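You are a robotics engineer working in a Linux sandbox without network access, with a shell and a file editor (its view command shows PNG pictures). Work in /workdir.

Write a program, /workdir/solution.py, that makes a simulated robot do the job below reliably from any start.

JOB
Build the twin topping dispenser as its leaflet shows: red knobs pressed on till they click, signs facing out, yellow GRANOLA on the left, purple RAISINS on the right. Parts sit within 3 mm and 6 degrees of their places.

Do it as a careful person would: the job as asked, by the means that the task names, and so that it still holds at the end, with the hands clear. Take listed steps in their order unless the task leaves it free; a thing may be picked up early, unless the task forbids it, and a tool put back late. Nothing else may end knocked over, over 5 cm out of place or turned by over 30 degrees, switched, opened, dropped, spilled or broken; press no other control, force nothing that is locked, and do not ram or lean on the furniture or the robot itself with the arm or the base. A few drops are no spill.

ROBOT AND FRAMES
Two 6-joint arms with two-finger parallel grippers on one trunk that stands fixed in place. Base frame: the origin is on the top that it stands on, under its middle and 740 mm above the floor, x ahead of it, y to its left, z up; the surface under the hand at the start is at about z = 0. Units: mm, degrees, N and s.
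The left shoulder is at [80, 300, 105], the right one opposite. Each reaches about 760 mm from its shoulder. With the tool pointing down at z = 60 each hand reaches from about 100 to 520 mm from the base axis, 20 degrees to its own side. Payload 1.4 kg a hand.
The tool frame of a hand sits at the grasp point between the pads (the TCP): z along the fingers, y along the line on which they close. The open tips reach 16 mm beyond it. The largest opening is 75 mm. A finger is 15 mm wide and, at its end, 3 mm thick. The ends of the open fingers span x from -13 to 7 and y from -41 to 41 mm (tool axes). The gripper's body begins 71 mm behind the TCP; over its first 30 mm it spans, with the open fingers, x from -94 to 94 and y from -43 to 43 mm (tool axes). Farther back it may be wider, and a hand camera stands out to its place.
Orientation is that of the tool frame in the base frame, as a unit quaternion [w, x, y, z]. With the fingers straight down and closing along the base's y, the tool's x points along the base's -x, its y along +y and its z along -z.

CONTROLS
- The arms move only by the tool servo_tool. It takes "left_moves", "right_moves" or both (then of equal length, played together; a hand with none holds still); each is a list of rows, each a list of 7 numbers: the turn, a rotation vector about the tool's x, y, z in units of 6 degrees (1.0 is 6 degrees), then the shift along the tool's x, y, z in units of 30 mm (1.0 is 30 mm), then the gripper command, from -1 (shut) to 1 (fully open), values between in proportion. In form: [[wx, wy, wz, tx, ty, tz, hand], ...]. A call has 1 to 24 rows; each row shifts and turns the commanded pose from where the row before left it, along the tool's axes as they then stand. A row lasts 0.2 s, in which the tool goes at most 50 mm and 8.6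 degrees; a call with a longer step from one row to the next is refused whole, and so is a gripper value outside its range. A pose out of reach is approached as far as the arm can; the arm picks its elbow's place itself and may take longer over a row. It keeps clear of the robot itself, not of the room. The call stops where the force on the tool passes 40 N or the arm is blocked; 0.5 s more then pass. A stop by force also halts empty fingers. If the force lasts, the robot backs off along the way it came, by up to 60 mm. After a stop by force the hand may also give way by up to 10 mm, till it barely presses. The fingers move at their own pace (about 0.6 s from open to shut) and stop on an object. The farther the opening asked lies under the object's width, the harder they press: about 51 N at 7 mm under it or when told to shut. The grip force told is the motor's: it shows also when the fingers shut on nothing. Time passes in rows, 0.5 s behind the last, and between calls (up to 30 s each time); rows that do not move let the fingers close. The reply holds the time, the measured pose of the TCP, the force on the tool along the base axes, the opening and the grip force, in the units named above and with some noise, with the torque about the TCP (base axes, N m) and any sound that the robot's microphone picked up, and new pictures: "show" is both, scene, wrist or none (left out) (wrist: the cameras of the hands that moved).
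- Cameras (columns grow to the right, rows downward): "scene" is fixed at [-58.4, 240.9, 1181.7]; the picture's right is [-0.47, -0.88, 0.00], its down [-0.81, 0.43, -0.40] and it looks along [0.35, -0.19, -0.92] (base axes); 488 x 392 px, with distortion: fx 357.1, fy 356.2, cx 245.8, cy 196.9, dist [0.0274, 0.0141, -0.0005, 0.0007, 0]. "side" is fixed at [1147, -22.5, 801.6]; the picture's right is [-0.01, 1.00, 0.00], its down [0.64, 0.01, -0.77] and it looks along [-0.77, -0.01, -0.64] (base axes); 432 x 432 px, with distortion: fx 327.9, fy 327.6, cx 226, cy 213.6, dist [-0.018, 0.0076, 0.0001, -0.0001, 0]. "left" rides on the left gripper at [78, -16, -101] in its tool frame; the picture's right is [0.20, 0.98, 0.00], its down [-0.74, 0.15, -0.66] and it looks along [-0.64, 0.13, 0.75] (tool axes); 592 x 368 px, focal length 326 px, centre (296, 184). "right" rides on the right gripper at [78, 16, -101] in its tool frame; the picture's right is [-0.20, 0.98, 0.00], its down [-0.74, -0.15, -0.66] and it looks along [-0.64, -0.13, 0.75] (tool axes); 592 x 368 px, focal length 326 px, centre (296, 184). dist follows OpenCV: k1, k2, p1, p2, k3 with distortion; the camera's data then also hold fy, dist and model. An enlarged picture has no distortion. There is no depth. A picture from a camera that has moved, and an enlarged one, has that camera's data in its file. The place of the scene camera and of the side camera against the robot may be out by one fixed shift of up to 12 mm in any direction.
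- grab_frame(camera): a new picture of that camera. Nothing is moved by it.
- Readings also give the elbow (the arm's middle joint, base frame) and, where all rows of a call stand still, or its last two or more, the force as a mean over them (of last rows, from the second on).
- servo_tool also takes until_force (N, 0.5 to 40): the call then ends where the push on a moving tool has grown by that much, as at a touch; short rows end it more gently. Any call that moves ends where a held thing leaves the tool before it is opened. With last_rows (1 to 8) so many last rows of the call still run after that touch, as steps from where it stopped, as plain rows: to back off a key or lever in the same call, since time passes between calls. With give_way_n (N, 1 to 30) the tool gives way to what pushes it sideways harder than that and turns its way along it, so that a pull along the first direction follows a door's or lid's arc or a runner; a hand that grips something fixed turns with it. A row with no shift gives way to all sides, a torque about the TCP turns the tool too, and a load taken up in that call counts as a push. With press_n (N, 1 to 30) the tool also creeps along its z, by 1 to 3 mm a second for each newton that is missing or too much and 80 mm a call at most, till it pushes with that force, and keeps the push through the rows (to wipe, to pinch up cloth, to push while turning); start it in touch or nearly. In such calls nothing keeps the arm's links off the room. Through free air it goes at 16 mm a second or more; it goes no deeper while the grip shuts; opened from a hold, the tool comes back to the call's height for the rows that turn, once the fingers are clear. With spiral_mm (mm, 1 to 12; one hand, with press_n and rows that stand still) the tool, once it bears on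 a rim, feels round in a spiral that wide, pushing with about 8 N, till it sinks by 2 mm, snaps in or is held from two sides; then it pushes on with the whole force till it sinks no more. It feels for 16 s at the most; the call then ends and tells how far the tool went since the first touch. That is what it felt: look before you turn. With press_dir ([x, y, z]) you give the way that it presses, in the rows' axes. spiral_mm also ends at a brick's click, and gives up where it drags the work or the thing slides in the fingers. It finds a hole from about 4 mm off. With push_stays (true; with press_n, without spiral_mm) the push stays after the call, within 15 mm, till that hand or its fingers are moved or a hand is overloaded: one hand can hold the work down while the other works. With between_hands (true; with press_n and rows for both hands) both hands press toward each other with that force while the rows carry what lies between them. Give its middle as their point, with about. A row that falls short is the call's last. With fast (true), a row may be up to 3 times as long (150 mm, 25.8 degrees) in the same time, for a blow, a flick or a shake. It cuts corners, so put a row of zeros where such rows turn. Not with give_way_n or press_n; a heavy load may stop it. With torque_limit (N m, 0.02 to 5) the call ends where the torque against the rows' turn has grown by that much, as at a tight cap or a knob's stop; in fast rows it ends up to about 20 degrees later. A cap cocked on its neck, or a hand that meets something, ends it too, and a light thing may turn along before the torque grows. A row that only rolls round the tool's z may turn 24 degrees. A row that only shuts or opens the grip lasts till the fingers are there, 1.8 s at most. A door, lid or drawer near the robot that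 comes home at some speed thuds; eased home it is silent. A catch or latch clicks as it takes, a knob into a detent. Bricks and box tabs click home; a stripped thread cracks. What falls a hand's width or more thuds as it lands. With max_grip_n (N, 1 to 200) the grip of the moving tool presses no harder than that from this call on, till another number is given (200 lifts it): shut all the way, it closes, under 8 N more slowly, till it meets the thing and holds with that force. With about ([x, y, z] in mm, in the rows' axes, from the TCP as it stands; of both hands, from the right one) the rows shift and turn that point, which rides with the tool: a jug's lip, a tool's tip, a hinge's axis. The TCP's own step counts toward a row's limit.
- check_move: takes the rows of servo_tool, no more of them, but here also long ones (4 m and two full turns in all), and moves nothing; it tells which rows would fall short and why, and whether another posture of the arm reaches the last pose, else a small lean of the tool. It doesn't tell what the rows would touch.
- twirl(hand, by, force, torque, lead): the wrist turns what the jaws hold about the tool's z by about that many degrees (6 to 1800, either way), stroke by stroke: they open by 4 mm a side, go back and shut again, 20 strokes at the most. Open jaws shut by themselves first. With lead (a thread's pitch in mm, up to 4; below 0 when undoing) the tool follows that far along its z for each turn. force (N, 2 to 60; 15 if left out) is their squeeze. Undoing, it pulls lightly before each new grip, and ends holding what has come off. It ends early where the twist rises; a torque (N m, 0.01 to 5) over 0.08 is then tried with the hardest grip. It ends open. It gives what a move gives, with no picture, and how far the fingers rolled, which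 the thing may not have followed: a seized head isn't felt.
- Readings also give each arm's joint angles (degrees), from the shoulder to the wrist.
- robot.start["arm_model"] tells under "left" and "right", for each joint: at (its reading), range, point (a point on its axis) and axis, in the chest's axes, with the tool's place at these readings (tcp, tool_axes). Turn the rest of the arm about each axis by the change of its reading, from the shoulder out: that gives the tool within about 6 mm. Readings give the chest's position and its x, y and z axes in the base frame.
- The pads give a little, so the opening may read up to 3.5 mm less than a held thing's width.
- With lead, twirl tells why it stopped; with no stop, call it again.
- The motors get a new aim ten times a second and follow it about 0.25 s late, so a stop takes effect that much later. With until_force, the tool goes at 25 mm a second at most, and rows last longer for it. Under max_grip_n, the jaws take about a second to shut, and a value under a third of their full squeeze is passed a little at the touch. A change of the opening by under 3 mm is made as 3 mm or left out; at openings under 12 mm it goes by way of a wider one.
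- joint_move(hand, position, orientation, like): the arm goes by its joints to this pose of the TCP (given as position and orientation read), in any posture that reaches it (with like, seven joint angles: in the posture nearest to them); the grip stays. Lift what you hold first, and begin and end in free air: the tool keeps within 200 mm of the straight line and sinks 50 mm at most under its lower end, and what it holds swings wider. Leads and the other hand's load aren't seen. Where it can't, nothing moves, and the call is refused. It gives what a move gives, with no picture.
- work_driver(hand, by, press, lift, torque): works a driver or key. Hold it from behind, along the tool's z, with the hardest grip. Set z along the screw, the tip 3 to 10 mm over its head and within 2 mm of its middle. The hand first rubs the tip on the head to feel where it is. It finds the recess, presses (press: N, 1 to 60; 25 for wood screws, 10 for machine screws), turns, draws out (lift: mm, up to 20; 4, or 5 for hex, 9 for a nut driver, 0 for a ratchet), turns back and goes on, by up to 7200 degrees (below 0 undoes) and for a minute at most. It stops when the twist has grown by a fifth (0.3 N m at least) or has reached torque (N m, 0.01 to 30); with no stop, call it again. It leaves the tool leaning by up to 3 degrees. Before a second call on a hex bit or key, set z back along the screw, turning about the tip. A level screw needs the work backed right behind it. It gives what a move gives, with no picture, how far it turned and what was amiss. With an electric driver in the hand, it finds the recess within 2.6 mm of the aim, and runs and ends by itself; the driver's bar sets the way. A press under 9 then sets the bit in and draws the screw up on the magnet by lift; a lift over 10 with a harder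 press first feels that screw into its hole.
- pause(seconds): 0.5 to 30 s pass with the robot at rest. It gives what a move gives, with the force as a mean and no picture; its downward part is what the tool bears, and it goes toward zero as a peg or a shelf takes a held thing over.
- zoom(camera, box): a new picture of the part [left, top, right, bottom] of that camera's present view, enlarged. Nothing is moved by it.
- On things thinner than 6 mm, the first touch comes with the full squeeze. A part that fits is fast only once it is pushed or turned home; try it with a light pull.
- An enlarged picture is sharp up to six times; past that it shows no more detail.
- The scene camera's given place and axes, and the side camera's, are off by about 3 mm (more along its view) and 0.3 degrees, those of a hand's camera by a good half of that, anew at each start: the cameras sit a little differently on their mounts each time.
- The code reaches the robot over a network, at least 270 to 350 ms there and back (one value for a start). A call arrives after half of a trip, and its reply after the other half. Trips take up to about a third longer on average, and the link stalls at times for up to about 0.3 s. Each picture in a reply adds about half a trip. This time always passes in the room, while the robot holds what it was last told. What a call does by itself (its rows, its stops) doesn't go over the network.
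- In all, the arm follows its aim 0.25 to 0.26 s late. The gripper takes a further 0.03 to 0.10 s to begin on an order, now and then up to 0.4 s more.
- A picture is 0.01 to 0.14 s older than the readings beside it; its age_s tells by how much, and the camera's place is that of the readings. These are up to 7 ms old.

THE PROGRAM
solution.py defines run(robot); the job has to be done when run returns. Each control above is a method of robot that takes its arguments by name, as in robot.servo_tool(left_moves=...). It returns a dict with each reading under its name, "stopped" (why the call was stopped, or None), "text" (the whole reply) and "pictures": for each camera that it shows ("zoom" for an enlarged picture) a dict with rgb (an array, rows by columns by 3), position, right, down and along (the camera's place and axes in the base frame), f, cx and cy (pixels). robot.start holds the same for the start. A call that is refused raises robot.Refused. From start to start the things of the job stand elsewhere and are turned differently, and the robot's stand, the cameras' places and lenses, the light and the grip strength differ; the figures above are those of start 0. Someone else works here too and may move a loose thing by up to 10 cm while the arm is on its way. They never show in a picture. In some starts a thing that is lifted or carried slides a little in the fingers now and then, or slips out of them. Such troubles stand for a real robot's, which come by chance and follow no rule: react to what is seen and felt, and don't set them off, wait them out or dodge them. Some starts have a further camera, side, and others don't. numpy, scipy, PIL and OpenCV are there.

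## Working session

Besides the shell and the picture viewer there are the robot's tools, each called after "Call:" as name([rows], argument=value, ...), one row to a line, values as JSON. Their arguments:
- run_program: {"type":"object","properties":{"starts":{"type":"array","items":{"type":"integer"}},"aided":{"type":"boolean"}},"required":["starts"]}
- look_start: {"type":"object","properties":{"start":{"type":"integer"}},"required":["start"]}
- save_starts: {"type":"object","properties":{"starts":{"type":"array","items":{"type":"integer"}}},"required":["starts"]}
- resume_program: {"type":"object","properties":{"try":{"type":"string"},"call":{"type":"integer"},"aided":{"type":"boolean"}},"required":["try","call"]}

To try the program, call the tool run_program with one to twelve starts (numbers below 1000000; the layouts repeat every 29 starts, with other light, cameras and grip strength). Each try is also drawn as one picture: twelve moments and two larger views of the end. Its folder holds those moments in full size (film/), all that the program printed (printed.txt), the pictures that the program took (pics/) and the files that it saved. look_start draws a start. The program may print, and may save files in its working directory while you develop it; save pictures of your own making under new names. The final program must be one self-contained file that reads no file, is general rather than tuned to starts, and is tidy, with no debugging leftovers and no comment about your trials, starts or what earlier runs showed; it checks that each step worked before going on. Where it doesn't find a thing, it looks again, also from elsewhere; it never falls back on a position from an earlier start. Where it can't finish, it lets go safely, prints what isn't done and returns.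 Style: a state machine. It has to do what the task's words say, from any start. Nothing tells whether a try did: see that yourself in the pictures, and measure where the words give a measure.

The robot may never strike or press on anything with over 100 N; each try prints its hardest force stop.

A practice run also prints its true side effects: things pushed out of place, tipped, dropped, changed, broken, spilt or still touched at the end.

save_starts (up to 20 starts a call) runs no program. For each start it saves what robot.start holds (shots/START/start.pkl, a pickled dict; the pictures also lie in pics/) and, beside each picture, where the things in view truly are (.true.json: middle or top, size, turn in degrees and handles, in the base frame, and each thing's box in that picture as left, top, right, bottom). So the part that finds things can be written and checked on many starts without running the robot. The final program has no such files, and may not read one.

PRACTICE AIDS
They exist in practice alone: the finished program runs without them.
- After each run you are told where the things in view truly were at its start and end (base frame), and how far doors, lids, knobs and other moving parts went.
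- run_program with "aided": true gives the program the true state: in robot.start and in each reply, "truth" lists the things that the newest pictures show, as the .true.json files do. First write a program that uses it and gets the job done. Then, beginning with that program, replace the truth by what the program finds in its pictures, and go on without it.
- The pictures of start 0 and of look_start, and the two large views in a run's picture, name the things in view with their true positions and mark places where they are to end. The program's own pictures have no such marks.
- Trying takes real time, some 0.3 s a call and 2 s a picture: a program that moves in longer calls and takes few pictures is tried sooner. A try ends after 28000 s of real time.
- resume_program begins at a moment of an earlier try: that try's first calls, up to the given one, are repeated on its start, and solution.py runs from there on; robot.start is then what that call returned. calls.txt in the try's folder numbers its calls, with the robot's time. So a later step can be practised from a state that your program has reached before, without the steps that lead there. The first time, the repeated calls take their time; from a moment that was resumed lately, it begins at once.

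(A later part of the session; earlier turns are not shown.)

```bash
cd /workdir && sed -n 331,700p src/j_*.py
```

```text
    def place(self, offset):
        """Where the carried part is to be at an offset of its way."""
        site = self.move.target
        if site.station is None:
            return moved(site.pose @ self.move.twin, offset)
        return moved(self.bench.seat(site.thing.kind, site.station) @ self.move.twin, self.bench.stand.pose[:3, :3] @ offset)

    def tool_at(self, offset):
        return self.place(offset) @ inv(self.move.thing.local)

    def carry(self):
        arm, thing = self.carrier, self.carrier.load
        self.check_load()
        move = plan_move(self.bench, thing, self.station, arm, self.move.width, self.move.cost + 3)
        if not np.isfinite(move.cost):
            return self.lay_aside
        self.move = move
        if not self.allowed(self.way_tools(inv(thing.local))):
            return self.carry
        self.stage, self.probes, self.snaps = 0, 0, self.rig.snaps
        postures, seated = [self.posture(arm, self.tool_at(offset)) for offset in self.move.way[:-2]], self.move.target.station is not None
        if seated:
            self.watch(arm, postures, apply(self.place(self.move.way[-3]), thing.shape.skin))
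        else:
            self.make_way(arm, postures)
        way, angle = apart(thing.pose, self.place(self.move.way[-3]))
        if seated and way < 15 and angle < 15:
            self.stage = len(self.move.way) - 3
        elif not self.arrive(arm, self.tool_at(self.move.way[0]), self.check_load):
            return self.carry
        return self.line_up if seated else self.set_down

    def let_go(self, parent, pose):
        arm, thing, out = self.move.arm, self.move.thing, self.move.target.out
        arm.load, thing.station, self.snaps = None, self.move.target.station, np.inf
        thing.ride_on(parent, pose)
        self.sight.unsettle(thing)
        self.rig.grip(arm, spare(self.move.width, True))
        tool = arm.frames(arm.goal)[6]
        self.rig.line(arm, moved(tool, STAND_OFF * backward(tool, out)))

    def set_down(self):
        arm, thing = self.move.arm, self.move.thing
        self.rig.settle(arm, 1.5, 2)
        self.check_load()
        self.rig.line(arm, self.tool_at(np.zeros(3)))
        self.rig.settle(arm, 1.0, 1)
        pose = self.place(np.zeros(3))
        thing.relays, thing.tumbled = thing.relays + 1, thing.tumbled and pose[2, 2] < 0.9
        self.let_go(None, moved(pose, (thing.pose - pose)[:3, 3] * (1, 1, 0)))
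        self.sight.look(thing, arm)
        return self.choose

    def lose(self, arm):
        thing, arm.load = arm.load, None
        thing.ride_on(None, thing.pose)
        self.sight.forget(thing)

    def lay_aside(self):
        """Put down a part that can't be put in as it is held, and find it anew."""
        arm = self.carrier
        tool = plan_drop(self.bench, arm)
        self.travel(arm, self.posture(arm, moved(tool, STAND_OFF * Z)))
        self.rig.line(arm, tool)
        self.lose(arm)
        self.rig.grip(arm, spare(arm.gap))
        self.rig.line(arm, moved(tool, STAND_OFF * backward(tool)))
        return self.survey

    # -------- putting it in

    def miss(self, offset):
        """How far the leading end of the carried part is off an offset of its way, as a share of its play."""
        thing = self.move.thing
        place = thing.kind.twin(self.place(offset), thing.pose)
        error = apply(thing.pose, thing.kind.lead) - apply(place, thing.kind.lead)
        error = np.abs(error @ self.bench.stand.pose[:3, :3]).max(0)
        return max((error / thing.kind.play).max(), apart(thing.pose, place)[1] / 3)

    def shortfall(self, offset):
        return (self.move.thing.pose - self.place(offset))[:3, 3] @ self.move.target.out

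    def line_up(self):
        """Go to the next point of the way and correct by sight, most closely at the last one before the seat."""
        arm, thing, way = self.move.arm, self.move.thing, self.move.way
        last, offset = self.stage == len(way) - 3, way[self.stage]
        if last:
            offset = offset + self.aside()
        for within in (0.55, 0.65, 0.75, 0.85, 1.0, 1.5) if last else (3, 3, 3, 4):
            self.rig.line(arm, self.tool_at(offset))
            self.rig.settle(arm, within * min(thing.kind.play), 2)
            self.check_load(afar=True)
            if self.miss(offset) < within:
                self.stage += not last
                return self.insert if last else self.line_up
        raise Setback(f"the {thing.kind.name} doesn't come into line")

    def aside(self):
        """After a miss, the part is tried a little off the line that the pictures give."""
        u, v = PROBES[self.probes]
        return u * X + v * (Z if self.move.thing.kind.name == "knob" else Y)

    def insert(self):
        arm, way = self.move.arm, self.move.way
        for offset in (way[-2] + self.aside(), way[-1]):
            self.rig.line(arm, self.tool_at(offset), 6)
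            self.rig.settle(arm, 1.2, 1)
            if self.shortfall(offset) > 1.8:
                self.check_load(afar=True)
            if self.shortfall(offset) > 2.8:
                return self.withdraw
        self.rig.settle(arm, 1.2, 2)
        return self.brace if self.move.thing.kind.name == "knob" else self.release

    def brace(self):
        """Hold the stand down with the free hand, if that gets there."""
        arm, other = self.move.arm, self.other(self.move.arm)
        lead = arm.bend(arm.goal, self.move.thing.middle) @ self.bench.stand.pose[:3, :3] @ THRUST
        busy = arm.balls(arm.goal + np.outer((0, 18, 36), lead), arm.gap).reshape(-1, 4)
        self.set_opening(other, 0)
        plan, self.hold = plan_brace(self.bench, other, self.station, busy), None
        if plan and self.rig.allows(other, other.solve(plan[0][None]), 0):
            tool, tip, force = plan
            self.rig.move({other: self.bench.route(other, self.posture(other, moved(tool, STAND_OFF * Z)))})
            self.rig.settle(other, 2, 1)
            self.sight.look(self.bench.stand, other)
            self.rig.line(other, moved(tool, -2 * Z))
            self.hold = Push(other, tip)
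            for share in (0.3, 0.7, 1):
                self.rig.bear(self.hold, -share * force * Z)
        return self.press

    def press(self):
        """Push the knob harder and harder, swaying the push, till it snaps. The push slants down, which keeps the
        housing in its seat."""
        arm, knob = self.move.arm, self.move.thing
        push, start = Push(arm, apply(knob.pose, 6 * Z)), self.shortfall(np.zeros(3))
        thrust = unit(self.bench.stand.pose[:3, :3] @ (THRUST * (1, 1, 1 if self.hold else 1.5)))
        across = unit(cross(thrust, Z))
        sways = [*SWAY @ [across, cross(across, thrust)], np.zeros(3)]
        for force in np.arange(6, 43, 2.8):
            if not self.rig.bear(push, force * thrust, sways if force > 18 else ()) or self.rig.snaps > self.snaps \
                    or norm(arm.force) > 33 or self.shortfall(np.zeros(3)) < start - 16:
                break
        self.rig.relax(push)
        if self.hold:
            self.rig.relax(self.hold)
            self.rig.line(self.hold.arm, moved(self.hold.arm.frames(self.hold.rest)[6], STAND_OFF * Z))
        self.sight.unsettle(self.bench.stand)
        if self.rig.snaps > self.snaps:
            return self.leave_knob
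        self.check_load(afar=True)
        self.probes = len(PROBES) - 1
        return self.withdraw

    def leave_knob(self):
        """A knob that has snapped is never taken again, for its wheel would come with it."""
        self.sight.look(self.move.thing, self.move.arm, afar=True)
        self.rig.line(self.move.arm, self.tool_at(np.zeros(3)))
        self.let_go(self.bench.stand, self.move.thing.pose)
        return self.choose

    def withdraw(self):
        """Take the part out again, to try it a little aside."""
        self.rig.line(self.move.arm, self.tool_at(self.move.way[-3]))
        self.probes += 1
        if self.probes == len(PROBES):
            raise Setback(f"the {self.move.thing.kind.name} doesn't go in")
        return self.line_up

    def release(self):
        thing, stand = self.move.thing, self.bench.stand
        place = moved(self.bench.seat(thing.kind, self.station), stand.pose[:3, :3] @ np.minimum(self.move.way[-1], 0))
        self.let_go(stand, thing.kind.twin(place, thing.pose))
        return self.inspect

    def sits(self, thing):
        seat = self.bench.seat(thing.kind, thing.station)
        way, angle = apart(thing.kind.twin(thing.pose, seat), seat)
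        return way < 2.6 and angle < 4.5

    def inspect(self):
        """Look whether the part sits; if that isn't plain, look again from another side."""
        arm, thing = self.move.arm, self.move.thing
        if self.sight.look(thing, arm, afar=True).evidence(thing) < 12 or not self.sits(thing):
            own_line = unit(arm.camera.pose[:3, 3] - thing.middle)
            arm = self.face(apply(thing.pose, thing.shape.skin), 180, 450,
                            lambda lines: -2 * (lines @ own_line) ** 2 - 1.5 * np.abs(lines[:, 2] - 0.35))
            self.sight.unsettle(thing)
            self.sight.look(thing, arm, afar=True)
        return self.judge(thing)

    def judge(self, thing):
        """A part that doesn't sit is taken up again, but a pan that lies in its rails is pushed home."""
        seat = self.bench.seat(thing.kind, thing.station)
        error = twist(inv(seat) @ thing.kind.twin(thing.pose, seat))
        print(f"{thing.kind.name} {self.station}: {error.round(1)}")
        if not self.sits(thing):
            if thing.kind.name != "pan" or np.abs(error[[0, 1, 2, 3, 5]]).max() > 2.5:
                thing.station = None
        return self.choose

    def shortness(self, pan):
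        return -(inv(self.bench.seat(pan.kind, pan.station)) @ pan.pose)[1, 3]

    def plan_shove(self, pan):
        self.move, self.station = plan_push(self.bench, pan, self.shortness(pan)), pan.station
        return self.begin(lambda: plan_push(self.bench, pan, self.shortness(pan)), self.shove, self.choose)

    def shove(self):
        arm, pan, way = self.move.arm, self.move.thing, self.move.way
        tools = self.way_tools(self.move.hold)
        self.make_way(arm, [self.posture(arm, tools[1])])
        self.set_opening(arm, NARROWEST)
        if not self.arrive(arm, tools[0], lambda: self.sight.look(pan, arm)):
            return self.choose
        self.rig.settle(arm, 1.5, 2)
        self.sight.look(pan, arm)
        for offset in (way[1], way[-1] + 3 * Y):
            self.rig.line(arm, self.place(offset) @ self.move.hold, 6)
            self.rig.settle(arm, 1.5, 3)
        pan.pose = self.place(np.zeros(3))
        self.sight.unsettle(pan)
        for offset in (way[1], way[0]):
            self.rig.line(arm, self.place(offset) @ self.move.hold)
        return self.inspect

    # -------- setbacks and the end

    def back_off(self, arm):
        """Stop pressing on whatever holds the arm back, and come away from it: back along the trail, or else upward."""
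        if arm.load is None and arm.gap < arm.opening + 3:
            arm.opening = max(arm.opening, float(spare(self.move.width if self.move else WIDEST)))
        trail, tool = np.array([*arm.trail, arm.q]), arm.frames(arm.q)[6]
        places = arm.reading_at(trail)[:, :3, 3]
        nearest = np.argmin(np.linalg.norm(places[:-1] - places[-1], axis=1)) if arm.trail else 0
        back = trail[nearest::-1]
        way = np.cumsum(np.linalg.norm(np.diff(places[nearest::-1], axis=0, prepend=places[-1:]), axis=1))
        free = self.bench.room(arm, back) > 6
        ways = [back[:np.argmax(np.r_[(way > least) & free | (way > 55 + least), True]) + 1] for least in (15, 45)] \
            + [arm.solve(moved(tool, 40 * out)[None]) for out in (Z, backward(tool))] + [[lifted(arm.q, VIA_POSTURES[1], 0.3)]]
        for way in [w for w in ways if np.isfinite(w).all()]:
            arm.goal, arm.trim = arm.q, np.zeros(6)
            try:
                self.rig.grip(arm, arm.opening)
                self.rig.move({arm: way}, CREEP, slack=25)
                break
            except Setback as setback:
                print(f"back_off: {setback}")
        arm.jolted = False

    def recover(self):
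        arm, carrier = self.move.arm if self.move else None, self.carrier
        if carrier and carrier.gap < 1:
            self.lose(carrier)
        elif carrier and carrier.load.kind.name == "knob" and self.rig.snaps > self.snaps:
            self.let_go(self.bench.stand, self.place(np.zeros(3)))
        elif isinstance(self.trouble, Lost):
            self.sight.forget(self.trouble.thing)
        for each in self.arms:
            if each.jolted or each is arm and self.bench.room(each, each.q[None])[0] < 6:
                self.back_off(each)
        return self.survey

    def review(self):
        """Look over the parts that could have been nudged since they were put in."""
        self.reviews += 1
        for station in range(2):
            parts = [t for t in self.bench.things if t.station == station and t.kind.name in ("pan", "cover", *SIGNS)]
            front = -self.bench.stand.pose[:3, 1]
            arm = self.face(np.vstack([apply(t.pose, t.shape.skin[:12]) for t in parts]), 330, 650,
                            lambda lines: 2 * lines @ unit(front + 0.5 * Z))
            for thing in parts:
                self.sight.look(thing, arm, afar=True)
                if not self.sits(thing) and self.reviews < 3:
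                    self.move, self.station = None, station
                    return self.judge(thing)
        return self.finish

    def give_up(self):
        seats = self.open_seats()
        print(f"not done: {', '.join(name for name, _ in seats)} and the steps that follow" if seats else "not checked to the end")
        for step in [self.lay_aside] * bool(self.carrier) + [self.finish]:
            try:
                step()
            except Exception as setback:
                self.note(setback)

    def finish(self):
        for arm in self.arms:
            self.travel(arm, outward(arm, HOME))


def run(robot):
    job = Job(robot)
    while job.state:
        job.step()
```

```bash
cd /workdir && cat tools/harness.py && cat tools/fake.py && cat tools/mk.sh tools/sm.sh tools/fn.sh tools/lk.py tools/ld.py
```

```text
# ---- development harness: logging, overlays, state pickles, resume
import io,os,sys,traceback
_LOG=open('log.txt','w',buffering=1);_T=[0.,0]
def log(*a): _LOG.write('%6.1f c%d '%tuple(_T)+' '.join(x if isinstance(x,str) else np.array2string(np.asarray(x,float),precision=1,suppress_small=True,floatmode='fixed') for x in a)+'\n')
_print=print
def print(*a): log('PRINT',' '.join(map(str,a)))
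_call=Rig.call
class TimeUp(BaseException): pass
_reply=[None];_truth=[]
_lim=[1800.,time.time(),None]
def _call2(s,control,**k):
    if _lim[2] is None: _lim[2]=_T[0] if _T[0] else s.robot.start['t']
    if _T[0]-_lim[2]>_lim[0] or time.time()-_lim[1]>1.6*_lim[0]+200: raise TimeUp()
    r=_call(s,control,**k);_T[0]=r.get('t',_T[0]);_T[1]+=1;_reply[0]=r
    if r.get('truth'): _truth.append(r['truth']);del _truth[:-60]
    if r.get('stopped'): log('STOP',r['stopped'])
    if control=='servo_tool' and 'out of reach' in r['text'] or control=='check_move' and 'fall short: row' in r['text']: log('TEXT',' | '.join(l for l in r['text'].split('\n') if 'reach' in l or 'short' in l)[:400])
    for w in('heard','slid','slip'):
        for l in r['text'].split('\n'):
            if w in l and not l.startswith('stopped'): log('HEARD',l[:200]);break
    if control=='servo_tool':
        for h,a in s.arms.items():
            if h+'_moves' in k: _last[h]=len(k[h+'_moves'])
    return r
_last={};Rig.call=_call2
def _lag(a):
    g=a.reading_at(a.goal);return np.r_[rotvec(g@inv(a.reading)),g[:3,3]-a.reading[:3,3]]
_moves=[];_play=Rig.play
def _play2(s,paths,**k):
    q0={a:a.q for a in paths};r=_play(s,paths,**k)
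    for a,p in paths.items(): _moves.append((a.name,len(p),q0[a],a.goal,a.q,inverse(inv(a.shoulder)@a.aim),a.heading,a.trim,_lag(a),a.stray(),a.load is not None,_job[0].state.__name__ if _job[0] else ''))
    for a,p in paths.items(): log('   mv',a.name[0],'n%d'%len(p),'lag',_lag(a),'F',a.force,'gap %.1f'%a.gap)
    return r
Rig.play=_play2
_study=Sight.study;_n=[0];_job=[None]
def _study2(s,views,suspect=None):
    _n[0]+=1;names={id(c):n for n,c in s.rig.cameras.items()}
    data=[(names[id(v.camera)],cv2.imencode('.jpg',v.rgb,[1,97,cv2.IMWRITE_JPEG_SAMPLING_FACTOR,cv2.IMWRITE_JPEG_SAMPLING_FACTOR_444])[1],v.f,v.centre+.5) for v in views]
    _job[0].looked=(data,suspect);save_job(_job[0],'look%03d.pkl'%_n[0]);_job[0].looked=None
    t0=time.process_time();L=suspect.local if suspect else None
    fit,ch=_study(s,views,suspect)
    if ch is not None: log("  CHANGE",twist(ch))
    log('  look%d'%_n[0],'+'.join(names[id(v.camera)][:2] for v in views),'%.1fs'%(time.process_time()-t0),*(['d',twist(inv(L)@suspect.local),'*%d/%.2f'%(fit.seen[suspect],fit.support[suspect])] if suspect else []),' '.join('%s %d/%.2f'%(t.kind.name[:3],fit.seen[t],fit.support[t]) for t in fit.things if fit.seen[t]>25 and t is not suspect and (fit.support[t]<.36 or t.kind.name=='stand')))
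    return fit,ch
Sight.study=_study2
_pan=Rig.panorama
def _pan2(s,*a):
    v=_pan(s,*a)
    if not os.path.exists('pano.pkl') and _T[1]<30: pickle.dump(dict(pic=png(dict(rgb=v.rgb,f=v.f,cx=v.centre[0]+.5,cy=v.centre[1]+.5)),start=dict(s.robot.start),q={h:a.q for h,a in s.arms.items()}),open('pano.pkl','wb'))
    return v
Rig.panorama=_pan2
_note=Job.note
def _note2(s,e):
    if not isinstance(e,Setback): log('CRASH',traceback.format_exc()[-900:]);_conf['crashes']=_conf.get('crashes',0)+1
    if _conf.get('crashes',0)>2: raise TimeUp()
    _note(s,e)
Job.note=_note2
_miss=Job.miss
def _miss2(s,o):
    m=_miss(s,o);t=s.move.thing;P=t.kind.twin(s.place(o),t.pose);R=s.bench.stand.pose[:3,:3]
    log('  miss',o,'%.2f'%m,np.r_[rotvec(t.pose@inv(P))@R,(t.pose-P)[:3,3]@R]);return m
Job.miss=_miss2
def true_of(thing,back=4,within=40):
    for ts in _truth[::-1][:back]:
        c=[t for t in ts if TRUE_KIND.get(t['name'])==thing.kind.name and norm(t['centre']-thing.middle)<within]
        if c: return min(c,key=lambda t:norm(t['centre']-thing.middle))
def true_seat(job,thing):
    t,S=true_of(thing),true_of(job.bench.stand,20)
    if not t or not S: return 'TRUE ?'
    T=flat(*S['centre'][:2],S['yaw']);N=T@shift(STATIONS[job.station if thing.station is None else thing.station],0,0)@thing.kind.seat
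    return 'TRUE %s yaw %.0f tilt %.0f'%(((t['centre']-apply(N,thing.shape.middle))@T[:3,:3]).round(1),wrap(t['yaw']-S['yaw'],90),t['tilt'])
_judge=Job.judge
def _judge2(s,thing):
    if _truth: log('  JUDGE',thing.kind.name,true_seat(s,thing))
    return _judge(s,thing)
Job.judge=_judge2
_accept=Sight.accept
def _accept2(s,fit):
    new=[t for t in fit.things if not t.proven and fit.seen[t]>10]
    if new: log('  proof',' '.join('%s%s %d/%.2f'%(t.kind.name[:3],'' if not _truth or t.kind.name in('rack','leaflet') or true_of(t,60,15) else '?',fit.seen[t],fit.support[t]) for t in new))
    return _accept(s,fit)
Sight.accept=_accept2
_add=Sight.add
def _add2(s,kind,pose):
    _add(s,kind,pose);t=s.bench.things[-1];log('  ADD',kind.name,t.middle,'%.2f'%_worth.get(pose.tobytes(),0),'' if not _truth or kind.name in('rack','leaflet','knob') or true_of(t,60,25) else 'PHANTOM?')
Sight.add=_add2
_rate=Sight.rate;_worth={}
def _rate2(s,*a):
    w,p=_rate(s,*a);_worth[p.tobytes()]=w
    if len(a)>4: log('  RATE',a[1].name,'%.2f'%w)
    return w,p
Sight.rate=_rate2
_forget=Sight.forget
def _forget2(s,t): log('  FORGET',t.kind.name,t.middle);_forget(s,t)
Sight.forget=_forget2
_letter=Sight.lettering
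def _letter2(s,view,sign):
    r=_letter(s,view,sign);cv2.imwrite('sign%d.png'%_T[1],view.rgb[...,::-1]);t=true_of(sign)
    log('  LETTER',str(r),'yaw %.0f true %s'%(yaw_of(sign.pose),t and t['yaw']));return r
Sight.lettering=_letter2
def save_job(job,path):
    class P(pickle.Pickler):
        def persistent_id(s,o):
            if o is job.rig.robot: return 'robot'
            if isinstance(o,Site): return 'N' if path.startswith('look') else None
            if isinstance(o,Kind): return 'K'+o.name
            if isinstance(o,Shape): return 'S'+next((n for n,k in job.bench.kinds.items() if k.shape is o),'')
            if isinstance(o,type) and o.__name__ in globals() and globals()[o.__name__] is o: return 'C'+o.__name__
            if o is job.bench.chart.distances: return 'N'
            if o is job.bench.chart.cells:
                if _chart[0] is not o: _chart[:]=o,os.path.abspath('chart%d.npz'%_T[1]);np.savez_compressed(_chart[1],cells=o)
                return 'H'+_chart[1]
    job.sight.views,vs=[],job.sight.views;job.sight.overview,ov=None,job.sight.overview
    old=job.state;job.state=old.__name__ if old else None;tr=job.__dict__.pop('trouble',None)
    with open(path,'wb') as f: P(f).dump(job.__dict__ and (job,_T[1]))
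    job.state=old;job.trouble=tr;job.sight.views=vs;job.sight.overview=ov
_chart=[None,None];_KF=[]
def load_job(robot,path):
    if not _KF: _KF.extend((make_kinds(),finger_shape()))
    K,F=_KF;ch=[]
    class U(pickle.Unpickler):
        def persistent_load(s,i):
            if i=='robot': return robot
            if i=='N': return None
            if i[0]=='H': ch.append(i[1:]);return None
            return K[i[1:]] if i[0]=='K' else globals()[i[1:]] if i[0]=='C' else K[i[1:]].shape if i[1:] else F
    job,n=U(open(path,'rb')).load();job.state=getattr(job,job.state) if job.state else None;_T[1]=n
    for k,v in dict(hold=None,mishaps=0,fumbles=0,blind_spots=[],reviews=0,snaps=np.inf).items(): job.__dict__.setdefault(k,v)
    job.rig.__dict__.setdefault('snaps',0);job.sight.views=[];job.sight.overview=None;job.sight.__dict__.setdefault('phantoms',[])
    for t in job.bench.things+job.bench.lost: t.__dict__.setdefault('proven',True);t.__dict__.setdefault('tumbled',False);t.__dict__.setdefault('unread',t.kind.name in SIGNS)
    if not isinstance(job.bench.chart,Chart): job.bench.chart=Chart(job.rig.cameras['scene'])
    if ch:
        z=np.load(ch[0]);c=job.bench.chart
        if 'cells' in z: c.cells=z['cells'];_chart[:]=c.cells,ch[0]
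        else:
            v=View(dict(rgb=np.zeros((8,8,3),np.uint8),f=float(z['f']),cx=z['c'][0]+.5,cy=z['c'][1]+.5),job.rig.cameras['scene'])
            grid=np.dstack([np.moveaxis(np.indices(c.SIZE),0,-1)*c.CELL+c.LOW,np.zeros(c.SIZE)]);c.cells=cv2.remap(np.uint8(np.where(z['d']>0,1,2)),np.float32(v.project(grid)[0]),None,cv2.INTER_NEAREST,borderValue=2)
            for a in job.rig.arms.values(): a.trim=np.zeros(6)
        c.measure()
    return job
def _reduce(self,protocol): return _new,(type(self),),self.__dict__
def _new(c): return c.__new__(c)
def report(job):
    b=job.bench
    if not b.all('stand'): return
    for t in b.things:
        if t.station is not None:
            N=b.stand.pose@shift(STATIONS[t.station],0,0)@t.kind.seat;P=t.kind.twin(t.pose,N)
            log('END',t.kind.name,str(t.station),(P[:3,3]-N[:3,3])@b.stand.pose[:3,:3],'%.1f'%apart(P,N)[1])
def drive(job,until=lambda:False):
    while job.state and not until():
        m=job.move;name=job.state.__name__
        log('==',name,*([m.thing.kind.name,m.arm.name,'st %s'%job.station,'relay' if m.target.station is None else '','cost %.1f w %.0f'%(m.cost,m.width),m.way[0],m.way[-1]] if m and name not in('choose','survey','finish','search','read_signs','review','confirm') else []),'cpu %.0f'%time.process_time())
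        if name in('choose','line_up','carry','release','brace','press','insert'): save_job(job,'job%d.pkl'%_T[1])
        if name=='choose' and job.open_seats() and job.open_seats()[0][0]==_conf.get('stop'): break
        job.step()
        if time.time()-_lim[1]>1.6*_lim[0]+200: raise TimeUp()
def truth(*names):
    for t in _reply[0].get('truth') or []:
        if any(n in t['name'] for n in names): log('TRUTH',t['name'],t['centre'],'yaw %s tilt %s'%(t['yaw'],t['tilt']),*[k+str(v) for k,v in t.items() if k not in('name','centre','yaw','tilt','size','box','foot_top_z')])
def snap(job,name,cam,points=None):
    cv2.imwrite(name+'.png',job.rig.view(cam,points).rgb[...,::-1])
_conf={}
def run(robot):
    _conf.update(eval(open('/workdir/tools/conf.txt').read()));conf=_conf
    resume=conf.get('resume') if robot.start['t']>0 else None
    if isinstance(resume,list): resume=min(resume,key=lambda p:abs(p[0]-robot.start['t']))[1]
    globals()['STEPS']=tuple(s for s in STEPS if s[0] not in conf.get('skip',()))
    if robot.start.get('truth'): _truth.append(robot.start['truth'])
    job=load_job(robot,resume) if resume else Job(robot)
    _job[0]=job;_lim[:]=conf.get('tmax',1800),time.time(),robot.start['t'];_T[0]=robot.start['t'];_reply[0]=robot.start
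    try:
        if 'experiment' in globals(): experiment(job)
        else: drive(job)
    except TimeUp:
        log('TIMEUP');_print('TIMEUP')
    except Exception:
        log('CRASH',traceback.format_exc());_print(traceback.format_exc()[-600:])
    pickle.dump(_moves,open('moves.pkl','wb'));save_job(job,'job_end.pkl');report(job)
    log('RSS %d MB'%(__import__('resource').getrusage(0).ru_maxrss/1024))
    _print('placed',sum(t.station is not None for t in job.bench.things),'cpu %.0f'%time.process_time(),'calls',_T[1])
# fake.py "layouts" [skip kinds...] : run the state machine on an ideal robot with perfect sight
exec(open('/workdir/tools/lib.py').read())
import traceback
from scipy.spatial.transform import Rotation as Rot
_K=make_kinds();make_kinds=lambda:_K
FRICTION=FRICTION*.01
for _k in _K.values(): _k.weight=0
VERB=os.environ.get('V')
class Fake:
    class Refused(Exception): pass
    def __init__(s,n):
        s.start=start_of(n);s.t=0;s.T={h:quaternion_pose(s.start[h+'_position'],s.start[h+'_orientation']) for h in SIDE};s.gap={h:75. for h in SIDE}
    def reply(s,text=''):
        r=dict(text=text,stopped=None)
        for h in SIDE:
            x,y,z,w=Rot.from_matrix(s.T[h][:3,:3]).as_quat();r.update({h+'_position':s.T[h][:3,3].copy(),h+'_orientation':[w,x,y,z],h+'_finger_gap':s.gap[h],h+'_wrist_force':[0,0,0]})
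        return r
    def check_move(s,**k):
        for rows in k.values(): assert len(rows)<=24 and np.isfinite(rows).all()
        return s.reply()
    def servo_tool(s,**k):
        for h in SIDE:
            rows=k.get(h+'_moves')
            if rows:
                assert len(rows)<=24 and np.isfinite(rows).all()
                for r in rows:
                    assert norm(r[:3])*6<=8.6 and norm(r[3:6])*30<=50 and abs(r[6])<=1
                    s.T[h]=s.T[h]@untwist(np.r_[np.multiply(r[:3],6),np.multiply(r[3:6],30)])
                a=s.job.rig.arms[h];s.gap[h]=(rows[-1][6]+1)*37.5
                if s.gap[h]==0 and (a.load or s.job.state.__name__=='grasp'): s.gap[h]=max(s.job.move.width-1,2.)
                n=len(rows)
        s.t+=n*.2+.9
        return s.reply('heard: snap' if s.job.state.__name__=='press' else '')
class F:
    def evidence(s,t): return 99
Sight.look=lambda s,*a,**k:F()
Sight.lettering=lambda s,v,t:(-1,20)
def survey(job):
    b=job.bench
    for arm in job.arms:
        goal=outward(arm,ASIDE if arm.load is None else HOME)
        if norm(arm.goal-goal)>1: job.travel(arm,goal)
    if not b.things:
        for k,T in truth_poses(TR[job.n]): job.sight.add(b.kinds[k],T)
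        y=(b.all('cover')[0].pose[1,3]+b.all('cover')[1].pose[1,3])/2;job.sight.add(b.kinds['leaflet'],flat(558,y,-90))
        ys=[t.middle[1] for t in b.things];c=b.chart;g=np.moveaxis(np.indices(c.SIZE),0,-1)*c.CELL+c.LOW
        c.cells=np.uint8(np.where((g[...,0]<760)&(g[...,0]>-60)&(g[...,1]>min(ys)-110)&(g[...,1]<max(ys)+110),1,2));c.measure()
        while 'knob' in job.sight.missing():
            t=Thing(b.kinds['knob'],np.eye(4));sp=min(b.free_spots(t),key=lambda p:norm(p-(200,min(ys)+150)));job.sight.add(t.kind,flat(*sp,0))
        for t in b.things: t.proven=True
        for arm in job.arms: job.travel(arm,outward(arm,HOME))
    for t in b.lost[:]: job.sight.add(t.kind,flat(*t.pose[:2,3],yaw_of(t.pose))@t.kind.rests[0]);t.proven=True
    if job.carrier: return job.carry if job.fumbles<3 else job.lay_aside
    return job.choose
Job.survey=survey
_print=print;out=[]
def print(*a):
    t=' '.join(map(str,a))
    if not re.match(r'\w+ \d: \[|lettering',t): out.append('<'+t+'>')
_note=Job.note
def note(s,e):
    if not isinstance(e,Setback): _print(traceback.format_exc()[-700:]);raise SystemExit
    _note(s,e)
Job.note=note
def simulate(n):
    r=Fake(n);job=r.job=Job(r);job.n=n;job.sight.views=[None];t0=time.process_time();out.clear()
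    while job.state:
        name=job.state.__name__;m=job.move
        if VERB: _print(name,m and (m.thing.kind.name,m.arm.name,job.station,round(m.cost,1)))
        if name in('release','leave_knob','set_down','shove'): out.append(dict(release='',leave_knob='' if job.hold else 'U',set_down='R',shove='P')[name]+m.thing.kind.name[:3]+m.arm.name[0].upper()+'%.0f'%m.cost)
        if name=='give_up': pickle.dump(([(t.kind.name,t.pose,t.station) for t in job.bench.things]),open('/tmp/fake%d.pkl'%n,'wb'))
        job.step()
    _print(n,'t%d cpu%d'%(r.t,time.process_time()-t0),' '.join(k for k,_ in itertools.groupby(out))[:900],flush=True)
if __name__=='__main__':
    STEPS=tuple(s for s in STEPS if s[0] not in sys.argv[2:])
    for n in eval(sys.argv[1]): simulate(n)
#!/bin/bash
# dev build: tools/mk.sh "conf dict" [experiment.py]
cd /workdir; echo "${1:-{\}}" > tools/conf.txt; cat src/[a-y]_*.py tools/dev.py tools/harness.py $2 > solution.py; python -m py_compile solution.py
#!/bin/bash
# sm.sh run : summary (prints, sounds, stops, crashes) of each log
for d in /workdir/runs/$1*; do echo "--- $(basename $d) $(tail -1 <(grep -v ' END \|RSS' $d/log.txt) | cut -c1-60)"; grep "PRINT\|PHANTOM\|FORGET\|HEARD\|STOP\|CRASH\|TIMEUP\|Error" $d/log.txt | grep -v "PRINT [a-z]* \[" | sed 's/PRINT //;s/HEARD heard://;s/  */ /g;s/\.[0-9] c[0-9]*//' | cut -c1-110 | head -${2:-40} | tr '\n' '|'; echo; done
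L () 
{ 
    grep -v "END" runs/$1/log.txt | awk -v a=$2 -v b=$3 '$1>=a && $1<=b' | grep -v "${4:-  mv }" | cut -c1-${5:-150} | sed 's/  */ /g'
}
# montage of looks (re-fitted with current sources): lk.py rundir cols scale n[:view[:x,y,w,h]] ...   (n with suffix b = before the fit, r = raw)
exec(open('/workdir/tools/ld.py').read())
d,cols,sc=sys.argv[1],int(sys.argv[2]),float(sys.argv[3]);ims=[]
for a in sys.argv[4:]:
    n,*rest=a.split(':');job,views,sus=load_look(d,n.rstrip('br'))
    if n[-1] not in 'br':
        L=sus.local if sus else None;fit,ch=job.sight.study(views,sus);print(end="" if ch is None else "CHANGE %s "%twist(ch))
        if sus: print(n,sus.kind.name,twist(inv(L)@sus.local),fit.seen[sus],round(fit.support[sus],2))
    for k,v in enumerate(views):
        if rest and str(k) not in rest[0]: continue
        im=draw(v,job.bench.things if n[-1]!='r' else [],job.sight.hiders(),scale=sc,gain=1.3,gap=6)
        if len(rest)>1: x,y,w,h=(int(float(t)*sc) for t in rest[1].split(','));im=im[y:y+h,x:x+w].copy()
        cv2.putText(im,n,(3,14),0,.5,(255,255,255),1);ims.append(im)
mont(ims,'/workdir/v/a.png',cols)
# offline: exec it; load(path) gives a job from a pickle with current sources
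exec(open('/workdir/tools/lib.py').read())
_src=open('/workdir/tools/harness.py').read()
exec(_src[_src.index('def save_job'):_src.index('def run(')].replace("_T[1]=n","pass"))
import io
class R:
    class Refused(Exception): pass
def load(path):
    class U(pickle.Unpickler): pass
    sys.modules.setdefault('solution',sys.modules['__main__'])
    return load_job(R(),path)
def log(*a): print(*a)
def load_look(run,n):
    job=load(f'/workdir/runs/{run}/look{int(n):03d}.pkl');data,suspect=job.looked
    views=[View(dict(rgb=cv2.imdecode(j,1),f=f,cx=c[0],cy=c[1]),job.rig.cameras[name],job.rig.blockers(name)) for name,j,f,c in data]
    return job,views,suspect
```

```bash
cd /workdir && . tools/fn.sh; ls runs | tail -8; L 030_start0 325 380 xxx 140 | head -70
```

```text
029_start7
029_start9
030_start0
030_start12
030_start20
030_start6
030_start7
030_start9
 326.2 c200 mv r n5 lag [ 0.2 -0.2 0.1 0.4 0.7 1.8] F [ 0.9 1.5 -0.6] gap 67.4
 326.2 c200 == inspect housing right st 1 cost 0.2 w 58 [ 0.0 0.0 32.0] [0.0 0.0 0.0] cpu 25
 326.2 c203 look37 ri+le+si 0.5s d [0.0 0.0 0.0 0.6 0.7 0.0] *489/0.70 sta 642/0.61
 326.2 c203 JUDGE housing TRUE [-0.9 -0.6 -0.4] yaw 0 tilt 0
 326.2 c203 PRINT housing 1: [-0. -0. 0. -0.6 -0.7 0. ]
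 326.2 c203 == choose cpu 26
 326.2 c205 == approach hopper right st 0 cost 4.4 w 2 [ 0.0 0.0 34.0] [0.0 0.0 0.0] cpu 28
 335.3 c206 mv r n19 lag [-0.2 -0.1 -0.0 0.1 -1.0 -1.1] F [ 0.1 0.0 -0.4] gap 56.8
 335.3 c207 CHANGE [ 0.0 0.0 92.5 9.3 0.6 0.0]
 335.3 c207 look38 ri 0.1s d [-0.0 -0.0 -0.0 0.1 0.0 0.0] *448/0.11 
 335.3 c209 look39 ri+le+si 0.5s d [ 0.0 -0.0 0.1 -0.8 0.0 -0.0] *2885/0.45 
 341.2 c210 mv r n14 lag [ 1.7 5.7 0.9 -7.3 4.2 -38.9] F [-6.3 -0.2 4.9] gap 56.8
 341.2 c210 PRINT approach: the right arm is held back
 341.2 c210 == recover hopper right st 0 cost 4.4 w 2 [ 0.0 0.0 34.0] [0.0 0.0 0.0] cpu 28
 342.2 c211 mv r n1 lag [ 0.3 0.5 0.3 -0.5 0.2 -3.0] F [ 4.7 -0.3 1.5] gap 56.8
 344.0 c212 mv r n5 lag [ 0.9 1.4 0.7 -3.0 2.4 -6.3] F [2.0 0.4 2.1] gap 56.8
 344.0 c212 == survey cpu 28
 352.9 c214 mv l n36 lag [-0.3 -0.2 0.3 -1.5 -0.9 -3.0] F [-0.2 0.8 0.7] gap 67.1
 361.8 c216 mv r n36 lag [-0.0 -0.0 -0.3 -0.8 -1.1 -3.5] F [ 2.4 3.1 -7.0] gap 56.8
 361.8 c225 FORGET leaflet [653.7 -49.0 129.3]
 361.8 c225 ADD leaflet [656.8 -51.2 129.1] 1.06 
 361.8 c225 == choose cpu 30
 361.8 c225 == confirm cpu 30
 374.4 c226 HEARD heard: thud, thud
 377.2 c227 mv r n34 lag [ 0.0 -0.1 0.0 0.1 -1.2 1.7] F [-2.5 0.3 -1.6] gap 74.8
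 377.2 c228 look40 ri 0.1s d [ 0.0 0.0 0.1 -0.2 0.2 0.0] *103/0.67 rac 97/0.34
 377.2 c228 proof lea 103/0.67
 377.2 c228 RATE leaflet 0.36
 377.2 c228 == choose cpu 31
 377.2 c230 == approach hopper right st 0 cost 4.5 w 2 [ 0.0 0.0 34.0] [0.0 0.0 0.0] cpu 33
```

```bash
cd /workdir && . tools/fn.sh; python tools/lk.py 030_start0 3 0.9 38 39 40; ls runs/030_start0/film | head -20; grep "ADD\|FORGET" runs/030_start0/log.txt | cut -c1-100 | sed 's/  */ /g' | head -30
```

```text
CHANGE [ 0.    0.   92.39  9.11  0.54  0.  ] 38 hopper [-0.   -0.   -0.02  0.09  0.04  0.  ] 449 0.11
39 hopper [ 0.02 -0.01  0.07 -0.79  0.01 -0.04] 2885 0.44
40 leaflet [ 0.01  0.    0.14 -0.22  0.17  0.01] 103 0.66
00_0s.png
01_57s.png
02_100s.png
03_130s.png
04_183s.png
05_260s.png
06_362s.png
07_511s.png
08_707s.png
09_828s.png
10_967s.png
11_1101s.png
 9.1 c11 ADD leaflet [655.1 -51.2 129.1] 1.02 
 9.1 c11 ADD stand [319.8 -6.5 54.0] 1.01 
 9.1 c11 ADD pan [ 392.1 -391.4 10.8] 1.20 
 9.1 c11 ADD pan [337.9 299.2 10.7] 1.20 
 9.1 c11 ADD wheel [476.0 63.8 20.3] 1.24 
 9.1 c11 ADD wheel [ 464.1 -111.6 20.3] 1.23 
 9.1 c11 ADD knob [ 268.0 -310.4 14.5] 1.50 
 9.1 c11 ADD knob [124.6 168.7 14.5] 1.39 
 9.1 c11 ADD granola [442.8 -14.8 22.0] 1.42 
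 9.1 c11 ADD raisins [493.5 -20.0 22.0] 1.04 
 9.1 c11 ADD rack [468.3 -19.6 6.6] 1.07 
 9.1 c11 ADD housing [90.6 66.4 20.0] 1.45 
 9.1 c11 ADD housing [ 309.4 -196.5 20.0] 1.27 
 9.1 c11 ADD cover [468.8 186.3 15.5] 1.30 
 9.1 c11 ADD cover [ 469.5 -221.9 15.5] 1.21 
 9.1 c11 ADD chute [265.1 187.4 19.0] 1.14 
 9.1 c11 ADD chute [ 224.9 -226.5 19.0] 1.14 
 9.1 c11 ADD hopper [557.6 388.2 53.0] 0.87 
 9.1 c11 ADD hopper [ 604.5 -390.8 53.0] 0.73 
 361.8 c225 FORGET leaflet [653.7 -49.0 129.3]
 361.8 c225 ADD leaflet [656.8 -51.2 129.1] 1.06 
 425.6 c253 FORGET rack [469.2 -19.6 6.6]
 441.8 c265 ADD rack [468.6 -19.4 6.5] 1.05 
1051.1 c711 FORGET raisins [261.4 -66.2 225.5]
1070.9 c724 ADD raisins [151.8 -29.7 2.0] 1.40 
```

View /workdir/v/a.png

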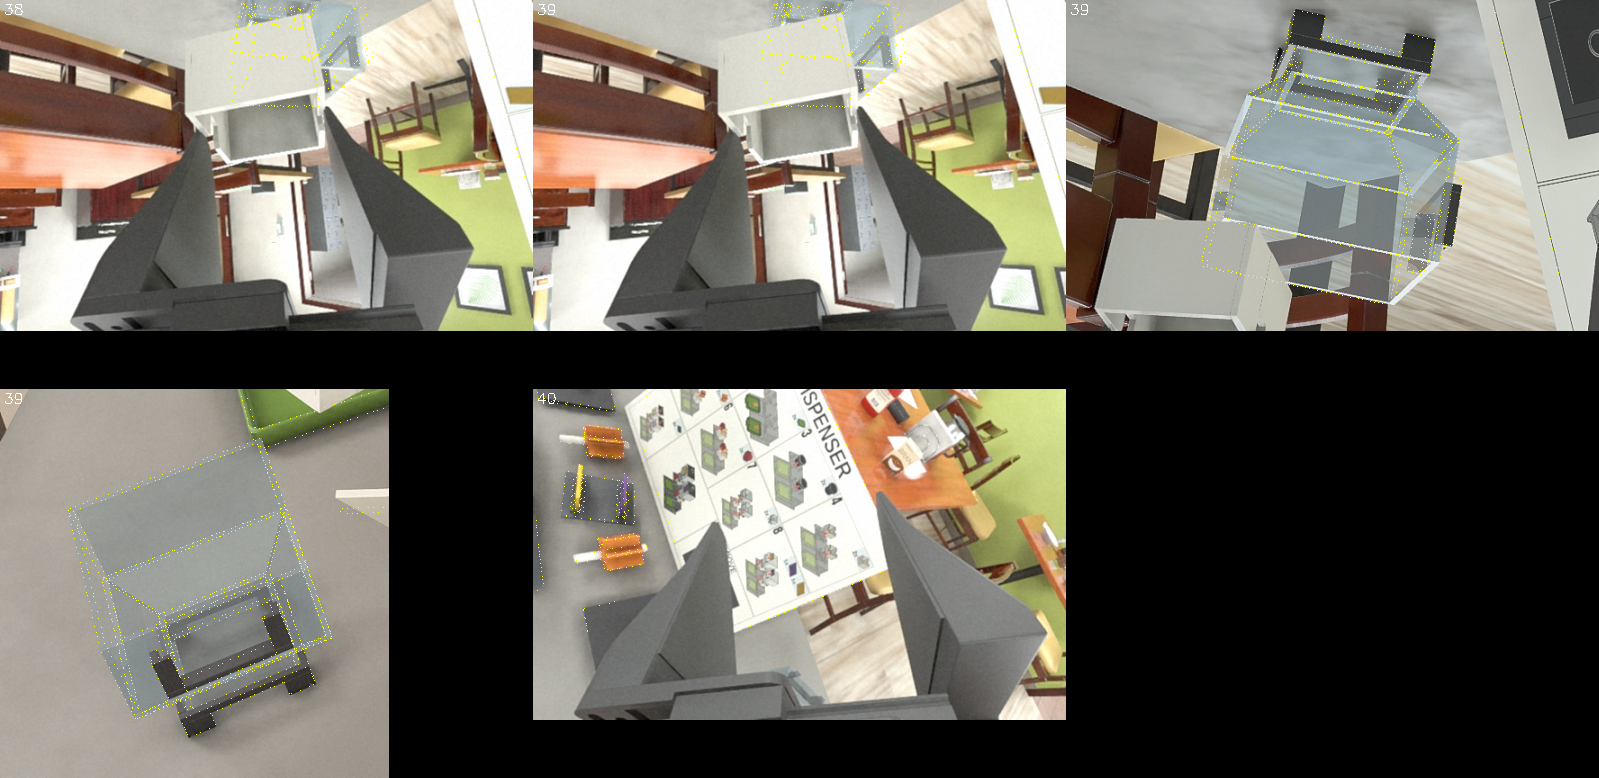

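```bash
cd /workdir && . tools/fn.sh; L 030_start9 690 925 "  mv " 130 | grep -v "JUDGE\|proof" | head -90
```

```text
 695.8 c415 look81 le 0.2s d [-0.0 -0.0 0.2 0.0 -0.0 -0.0] *15/0.59 lea 33/0.35 sta 244/0.52
 695.8 c416 look82 le+ri 0.3s d [-0.0 -0.0 -0.5 0.1 0.4 -0.0] *106/0.36 sta 247/0.53 hop 411/0.29
 695.8 c416 LETTER (np.float64(1.0), np.float64(30.192535400390625)) yaw 87 true -93.0
 695.8 c416 PRINT lettering raisins 1.0 30.192535400390625
 695.8 c416 == choose cpu 63
 695.8 c417 TEXT right hand would fall short: row 7, 8, 9, 10, 11, 12, 13, 14, 15, 16, 17, 18, 19, 20, 21, 22, 23, 24 (row 7: the 
 695.8 c418 == approach granola right st 0 relay cost 16.1 w 4 [ 0.0 0.0 20.0] [0.0 0.0 0.0] cpu 68
 708.5 c421 CHANGE [ 0.0 -0.0 -2.7 2.4 4.5 0.0]
 708.5 c421 look83 ri 0.1s d [ 0.0 -0.0 -0.8 -0.1 -0.8 0.0] *25/0.28 sta 239/0.53
 708.5 c423 look84 ri+le+sc 0.4s d [-0.0 -0.0 1.8 1.4 1.1 -0.0] *94/0.42 sta 397/0.51 rac 561/0.36
 713.5 c425 CHANGE [-0.0 -0.0 -4.7 1.1 -0.2 -0.0]
 713.5 c425 look85 ri 0.1s d [-0.0 -0.0 -0.0 -0.0 -0.1 0.0] *40/0.28 sta 279/0.49 rac 189/0.30
 713.5 c427 look86 ri+le+sc 0.4s d [-0.0 -0.0 -0.0 0.2 -0.0 0.0] *103/0.40 sta 422/0.46 rac 555/0.34
 713.5 c427 == grasp granola right st 0 relay cost 16.1 w 4 [ 0.0 0.0 20.0] [0.0 0.0 0.0] cpu 69
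 722.9 c432 == carry granola right st 0 relay cost 16.1 w 4 [ 0.0 0.0 20.0] [0.0 0.0 0.0] cpu 69
 722.9 c433 look87 ri 0.1s d [ 0.0 -0.0 -0.0 -0.5 0.1 -0.1] *18/0.84 sta 312/0.53 rai 34/0.30 rac 179/0.22
 722.9 c434 TEXT right hand would fall short: row 8, 9, 10, 11, 12, 13, 14, 15, 16, 17, 18, 19, 20, 21, 22, 23, 24 (row 8: the arm
 740.9 c439 look88 ri 0.1s d [-0.2 -0.0 -0.4 0.2 -0.1 -0.1] *18/0.57 
 740.9 c440 look89 ri+si 0.1s d [-0.2 -0.2 0.5 0.4 -0.0 -0.6] *37/0.68 sta 101/0.41
 747.8 c441 == set_down granola right st 0 relay cost 15.3 w 4 [ 0.0 0.0 20.0] [0.0 0.0 0.0] cpu 70
 748.9 c443 look90 ri 0.1s d [-0.2 -0.3 -0.1 0.1 -0.1 0.0] *18/0.78 
 755.6 c448 look91 ri 0.1s d [ 0.0 -0.0 -0.1 0.5 -0.0 0.0] *30/0.84 
 755.6 c448 == choose cpu 71
 755.6 c450 == approach granola right st 0 cost 3.1 w 50 [ 0.0 0.0 50.0] [ 0.0 0.0 21.0] cpu 71
 755.6 c451 look92 ri 0.1s d [ 0.0 -0.0 0.0 0.0 -0.1 0.0] *30/0.85 
 768.4 c455 look93 ri 0.1s d [-0.0 -0.0 0.0 0.1 -0.5 0.0] *61/0.80 
 768.4 c455 == grasp granola right st 0 cost 3.1 w 50 [ 0.0 0.0 50.0] [ 0.0 0.0 21.0] cpu 72
 778.0 c461 == carry granola right st 0 cost 3.1 w 50 [ 0.0 0.0 50.0] [ 0.0 0.0 21.0] cpu 72
 778.0 c462 look94 ri 0.1s d [-0.6 0.3 -0.0 -0.5 -0.8 0.1] *56/0.83 
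 789.7 c466 look95 ri 0.1s d [ 0.0 0.1 -0.1 -0.1 -0.1 -0.1] *56/0.66 
 793.2 c467 == line_up granola right st 0 cost 2.6 w 50 [ 0.0 0.0 50.0] [ 0.0 0.0 21.0] cpu 72
 794.3 c471 look96 ri+le+si 0.3s d [ 0.0 -0.2 0.6 0.1 0.7 0.4] *115/0.65 hop 1397/0.35
 794.3 c471 miss [ 0.0 0.0 50.0] 2.84 [ 0.3 0.4 0.2 -1.2 3.0 0.5]
 794.3 c471 == line_up granola right st 0 cost 2.6 w 50 [ 0.0 0.0 50.0] [ 0.0 0.0 21.0] cpu 72
 800.5 c477 look97 ri+le+si 0.3s d [-0.1 0.0 -0.0 0.0 0.1 0.2] *114/0.65 hop 1612/0.13
 800.5 c477 miss [ 0.0 0.0 31.5] 7.73 [-1.8 0.5 0.2 -1.0 -8.4 8.0]
 805.9 c483 look98 ri+le+si 0.3s d [-0.3 0.0 -0.0 0.0 -0.2 -0.1] *114/0.65 hop 373/0.35 hop 1548/0.12
 805.9 c483 miss [ 0.0 0.0 31.5] 8.23 [-2.6 0.6 0.4 -0.8 -8.9 8.0]
 811.1 c489 look99 ri+le+si 0.3s d [-0.3 0.1 0.0 -0.0 -0.5 -0.1] *114/0.65 hop 1615/0.12
 811.1 c489 miss [ 0.0 0.0 31.5] 7.77 [-2.5 0.5 0.3 -1.1 -8.4 7.9]
 816.3 c495 look100 ri+le+si 0.3s d [-0.1 0.0 0.0 -0.0 -0.1 -0.1] *114/0.67 hop 402/0.35 hop 1587/0.13
 816.3 c495 miss [ 0.0 0.0 31.5] 9.28 [ -2.9 0.5 0.3 -1.3 -10.1 7.3]
 821.5 c501 look101 ri+le+si 0.3s d [-0.0 -0.1 0.0 0.0 -0.0 0.0] *114/0.67 hop 399/0.35 hop 1578/0.11
 821.5 c501 miss [ 0.0 0.0 31.5] 10.27 [ -2.9 0.4 0.1 -1.6 -11.2 6.6]
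 826.7 c507 look102 ri+le+si 0.3s d [-0.1 0.1 -0.0 -0.0 -0.2 -0.1] *114/0.66 hop 359/0.33 hop 1494/0.11
 826.7 c507 miss [ 0.0 0.0 31.5] 12.63 [ -2.7 0.7 0.2 -2.5 -13.8 5.6]
 826.7 c507 PRINT line_up: the granola doesn't come into line
 826.7 c507 == recover granola right st 0 cost 2.6 w 50 [ 0.0 0.0 50.0] [ 0.0 0.0 21.0] cpu 74
 826.7 c507 == survey cpu 74
 841.8 c510 PRINT survey: the right arm is held back
 841.8 c510 == recover granola right st 0 cost 2.6 w 50 [ 0.0 0.0 50.0] [ 0.0 0.0 21.0] cpu 74
 845.2 c512 == survey cpu 74
 846.4 c522 FORGET wheel [ 436.6 -463.4 20.4]
 846.4 c522 FORGET rack [ 434.5 -299.0 6.6]
 846.4 c522 ADD wheel [ 485.4 -473.0 20.3] 1.03 
 846.4 c522 ADD rack [ 433.9 -295.3 6.5] 0.87 
 846.4 c522 == carry granola right st 0 cost 2.6 w 50 [ 0.0 0.0 50.0] [ 0.0 0.0 21.0] cpu 77
 846.4 c523 look103 ri 0.1s d [-0.0 -0.2 -0.1 0.1 0.0 -0.2] *56/0.63 
 867.7 c529 look104 ri 0.1s d [ 0.4 -0.1 -0.1 0.1 0.3 0.2] *56/0.65 
 871.4 c530 == line_up granola right st 0 cost 8.4 w 50 [ 0.0 0.0 50.0] [ 0.0 0.0 21.0] cpu 77
 872.8 c534 look105 ri+le+si 0.3s d [-0.1 -0.0 -0.3 0.0 -0.1 0.3] *111/0.54 hop 1530/0.06
 872.8 c534 miss [ 0.0 0.0 50.0] 1.52 [ 0.5 0.5 -1.0 -2.1 1.3 1.1]
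 872.8 c534 == line_up granola right st 0 cost 8.4 w 50 [ 0.0 0.0 50.0] [ 0.0 0.0 21.0] cpu 77
 877.7 c539 look106 ri+le+si 0.3s d [ 0.5 -0.1 0.1 0.0 0.2 -0.0] *114/0.50 hop 1928/0.07
 877.7 c539 miss [ 0.0 0.0 31.5] 0.83 [ 0.6 -0.3 -0.1 1.4 -0.3 0.7]
 883.1 c545 look107 ri+le+si 0.3s d [ 0.2 -0.0 -0.1 0.0 -0.1 0.1] *113/0.51 hop 1960/0.08
 883.1 c545 miss [ 0.0 0.0 31.5] 0.35 [0.1 0.2 0.1 0.0 0.3 0.8]
 883.1 c545 == insert granola right st 0 cost 8.4 w 50 [ 0.0 0.0 50.0] [ 0.0 0.0 21.0] cpu 78
 887.9 c547 == release granola right st 0 cost 8.4 w 50 [ 0.0 0.0 50.0] [ 0.0 0.0 21.0] cpu 78
 889.5 c548 HEARD heard: thud, thud
 891.5 c549 == inspect granola right st 0 cost 8.4 w 50 [ 0.0 0.0 50.0] [ 0.0 0.0 21.0] cpu 78
 891.5 c552 CHANGE [-2.4 0.7 1.0 -0.0 -1.7 5.2]
 891.5 c552 look108 ri+le+si 0.4s d [ 0.3 -0.1 -0.1 -0.3 0.4 0.6] *124/0.23 sta 57/0.47 cov 68/0.35 hop 2176/0.08
 896.9 c556 look109 le+ri+si 0.4s d [-0.2 -0.2 -0.2 -0.4 -0.6 -0.6] *159/0.38 sta 378/0.43 hou 35/0.33 cov 71/0.34 hop 837/0.31 
 896.9 c556 PRINT granola 0: [-2.8 0.1 1.3 -0.7 -2. 4.9]
 896.9 c556 == choose cpu 79
 896.9 c556 == confirm cpu 79
 904.0 c558 look110 ri 0.1s d [ 0.0 0.0 0.0 1.1 0.3 -0.0] *191/0.44 sta 62/0.37 rai 30/0.23
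 904.0 c558 RATE rack 0.50
 904.0 c558 == choose cpu 80
 904.0 c559 TEXT right hand would fall short: row 7, 8, 9, 10, 11, 12, 13, 14, 15, 16, 17, 18, 19, 20, 21, 22, 23, 24 (row 7: the 
 904.0 c560 == approach raisins right st 1 relay cost 16.2 w 4 [ 0.0 0.0 20.0] [0.0 0.0 0.0] cpu 83
 918.4 c564 CHANGE [-0.0 0.0 7.5 -3.2 -0.4 0.0]
 918.4 c564 look111 ri 0.1s d [0.0 0.0 0.1 0.2 0.1 0.0] *21/0.34 sta 151/0.46
 918.4 c565 CHANGE [-0.0 0.0 7.3 -2.5 -0.4 -0.0]
 918.4 c565 look112 ri+sc 0.2s d [ 0.0 0.0 0.1 -0.3 0.4 0.0] *55/0.30 sta 189/0.46
 922.7 c566 PRINT approach: the right arm is held back
 922.7 c566 == recover raisins right st 1 relay cost 16.2 w 4 [ 0.0 0.0 20.0] [0.0 0.0 0.0] cpu 83
```

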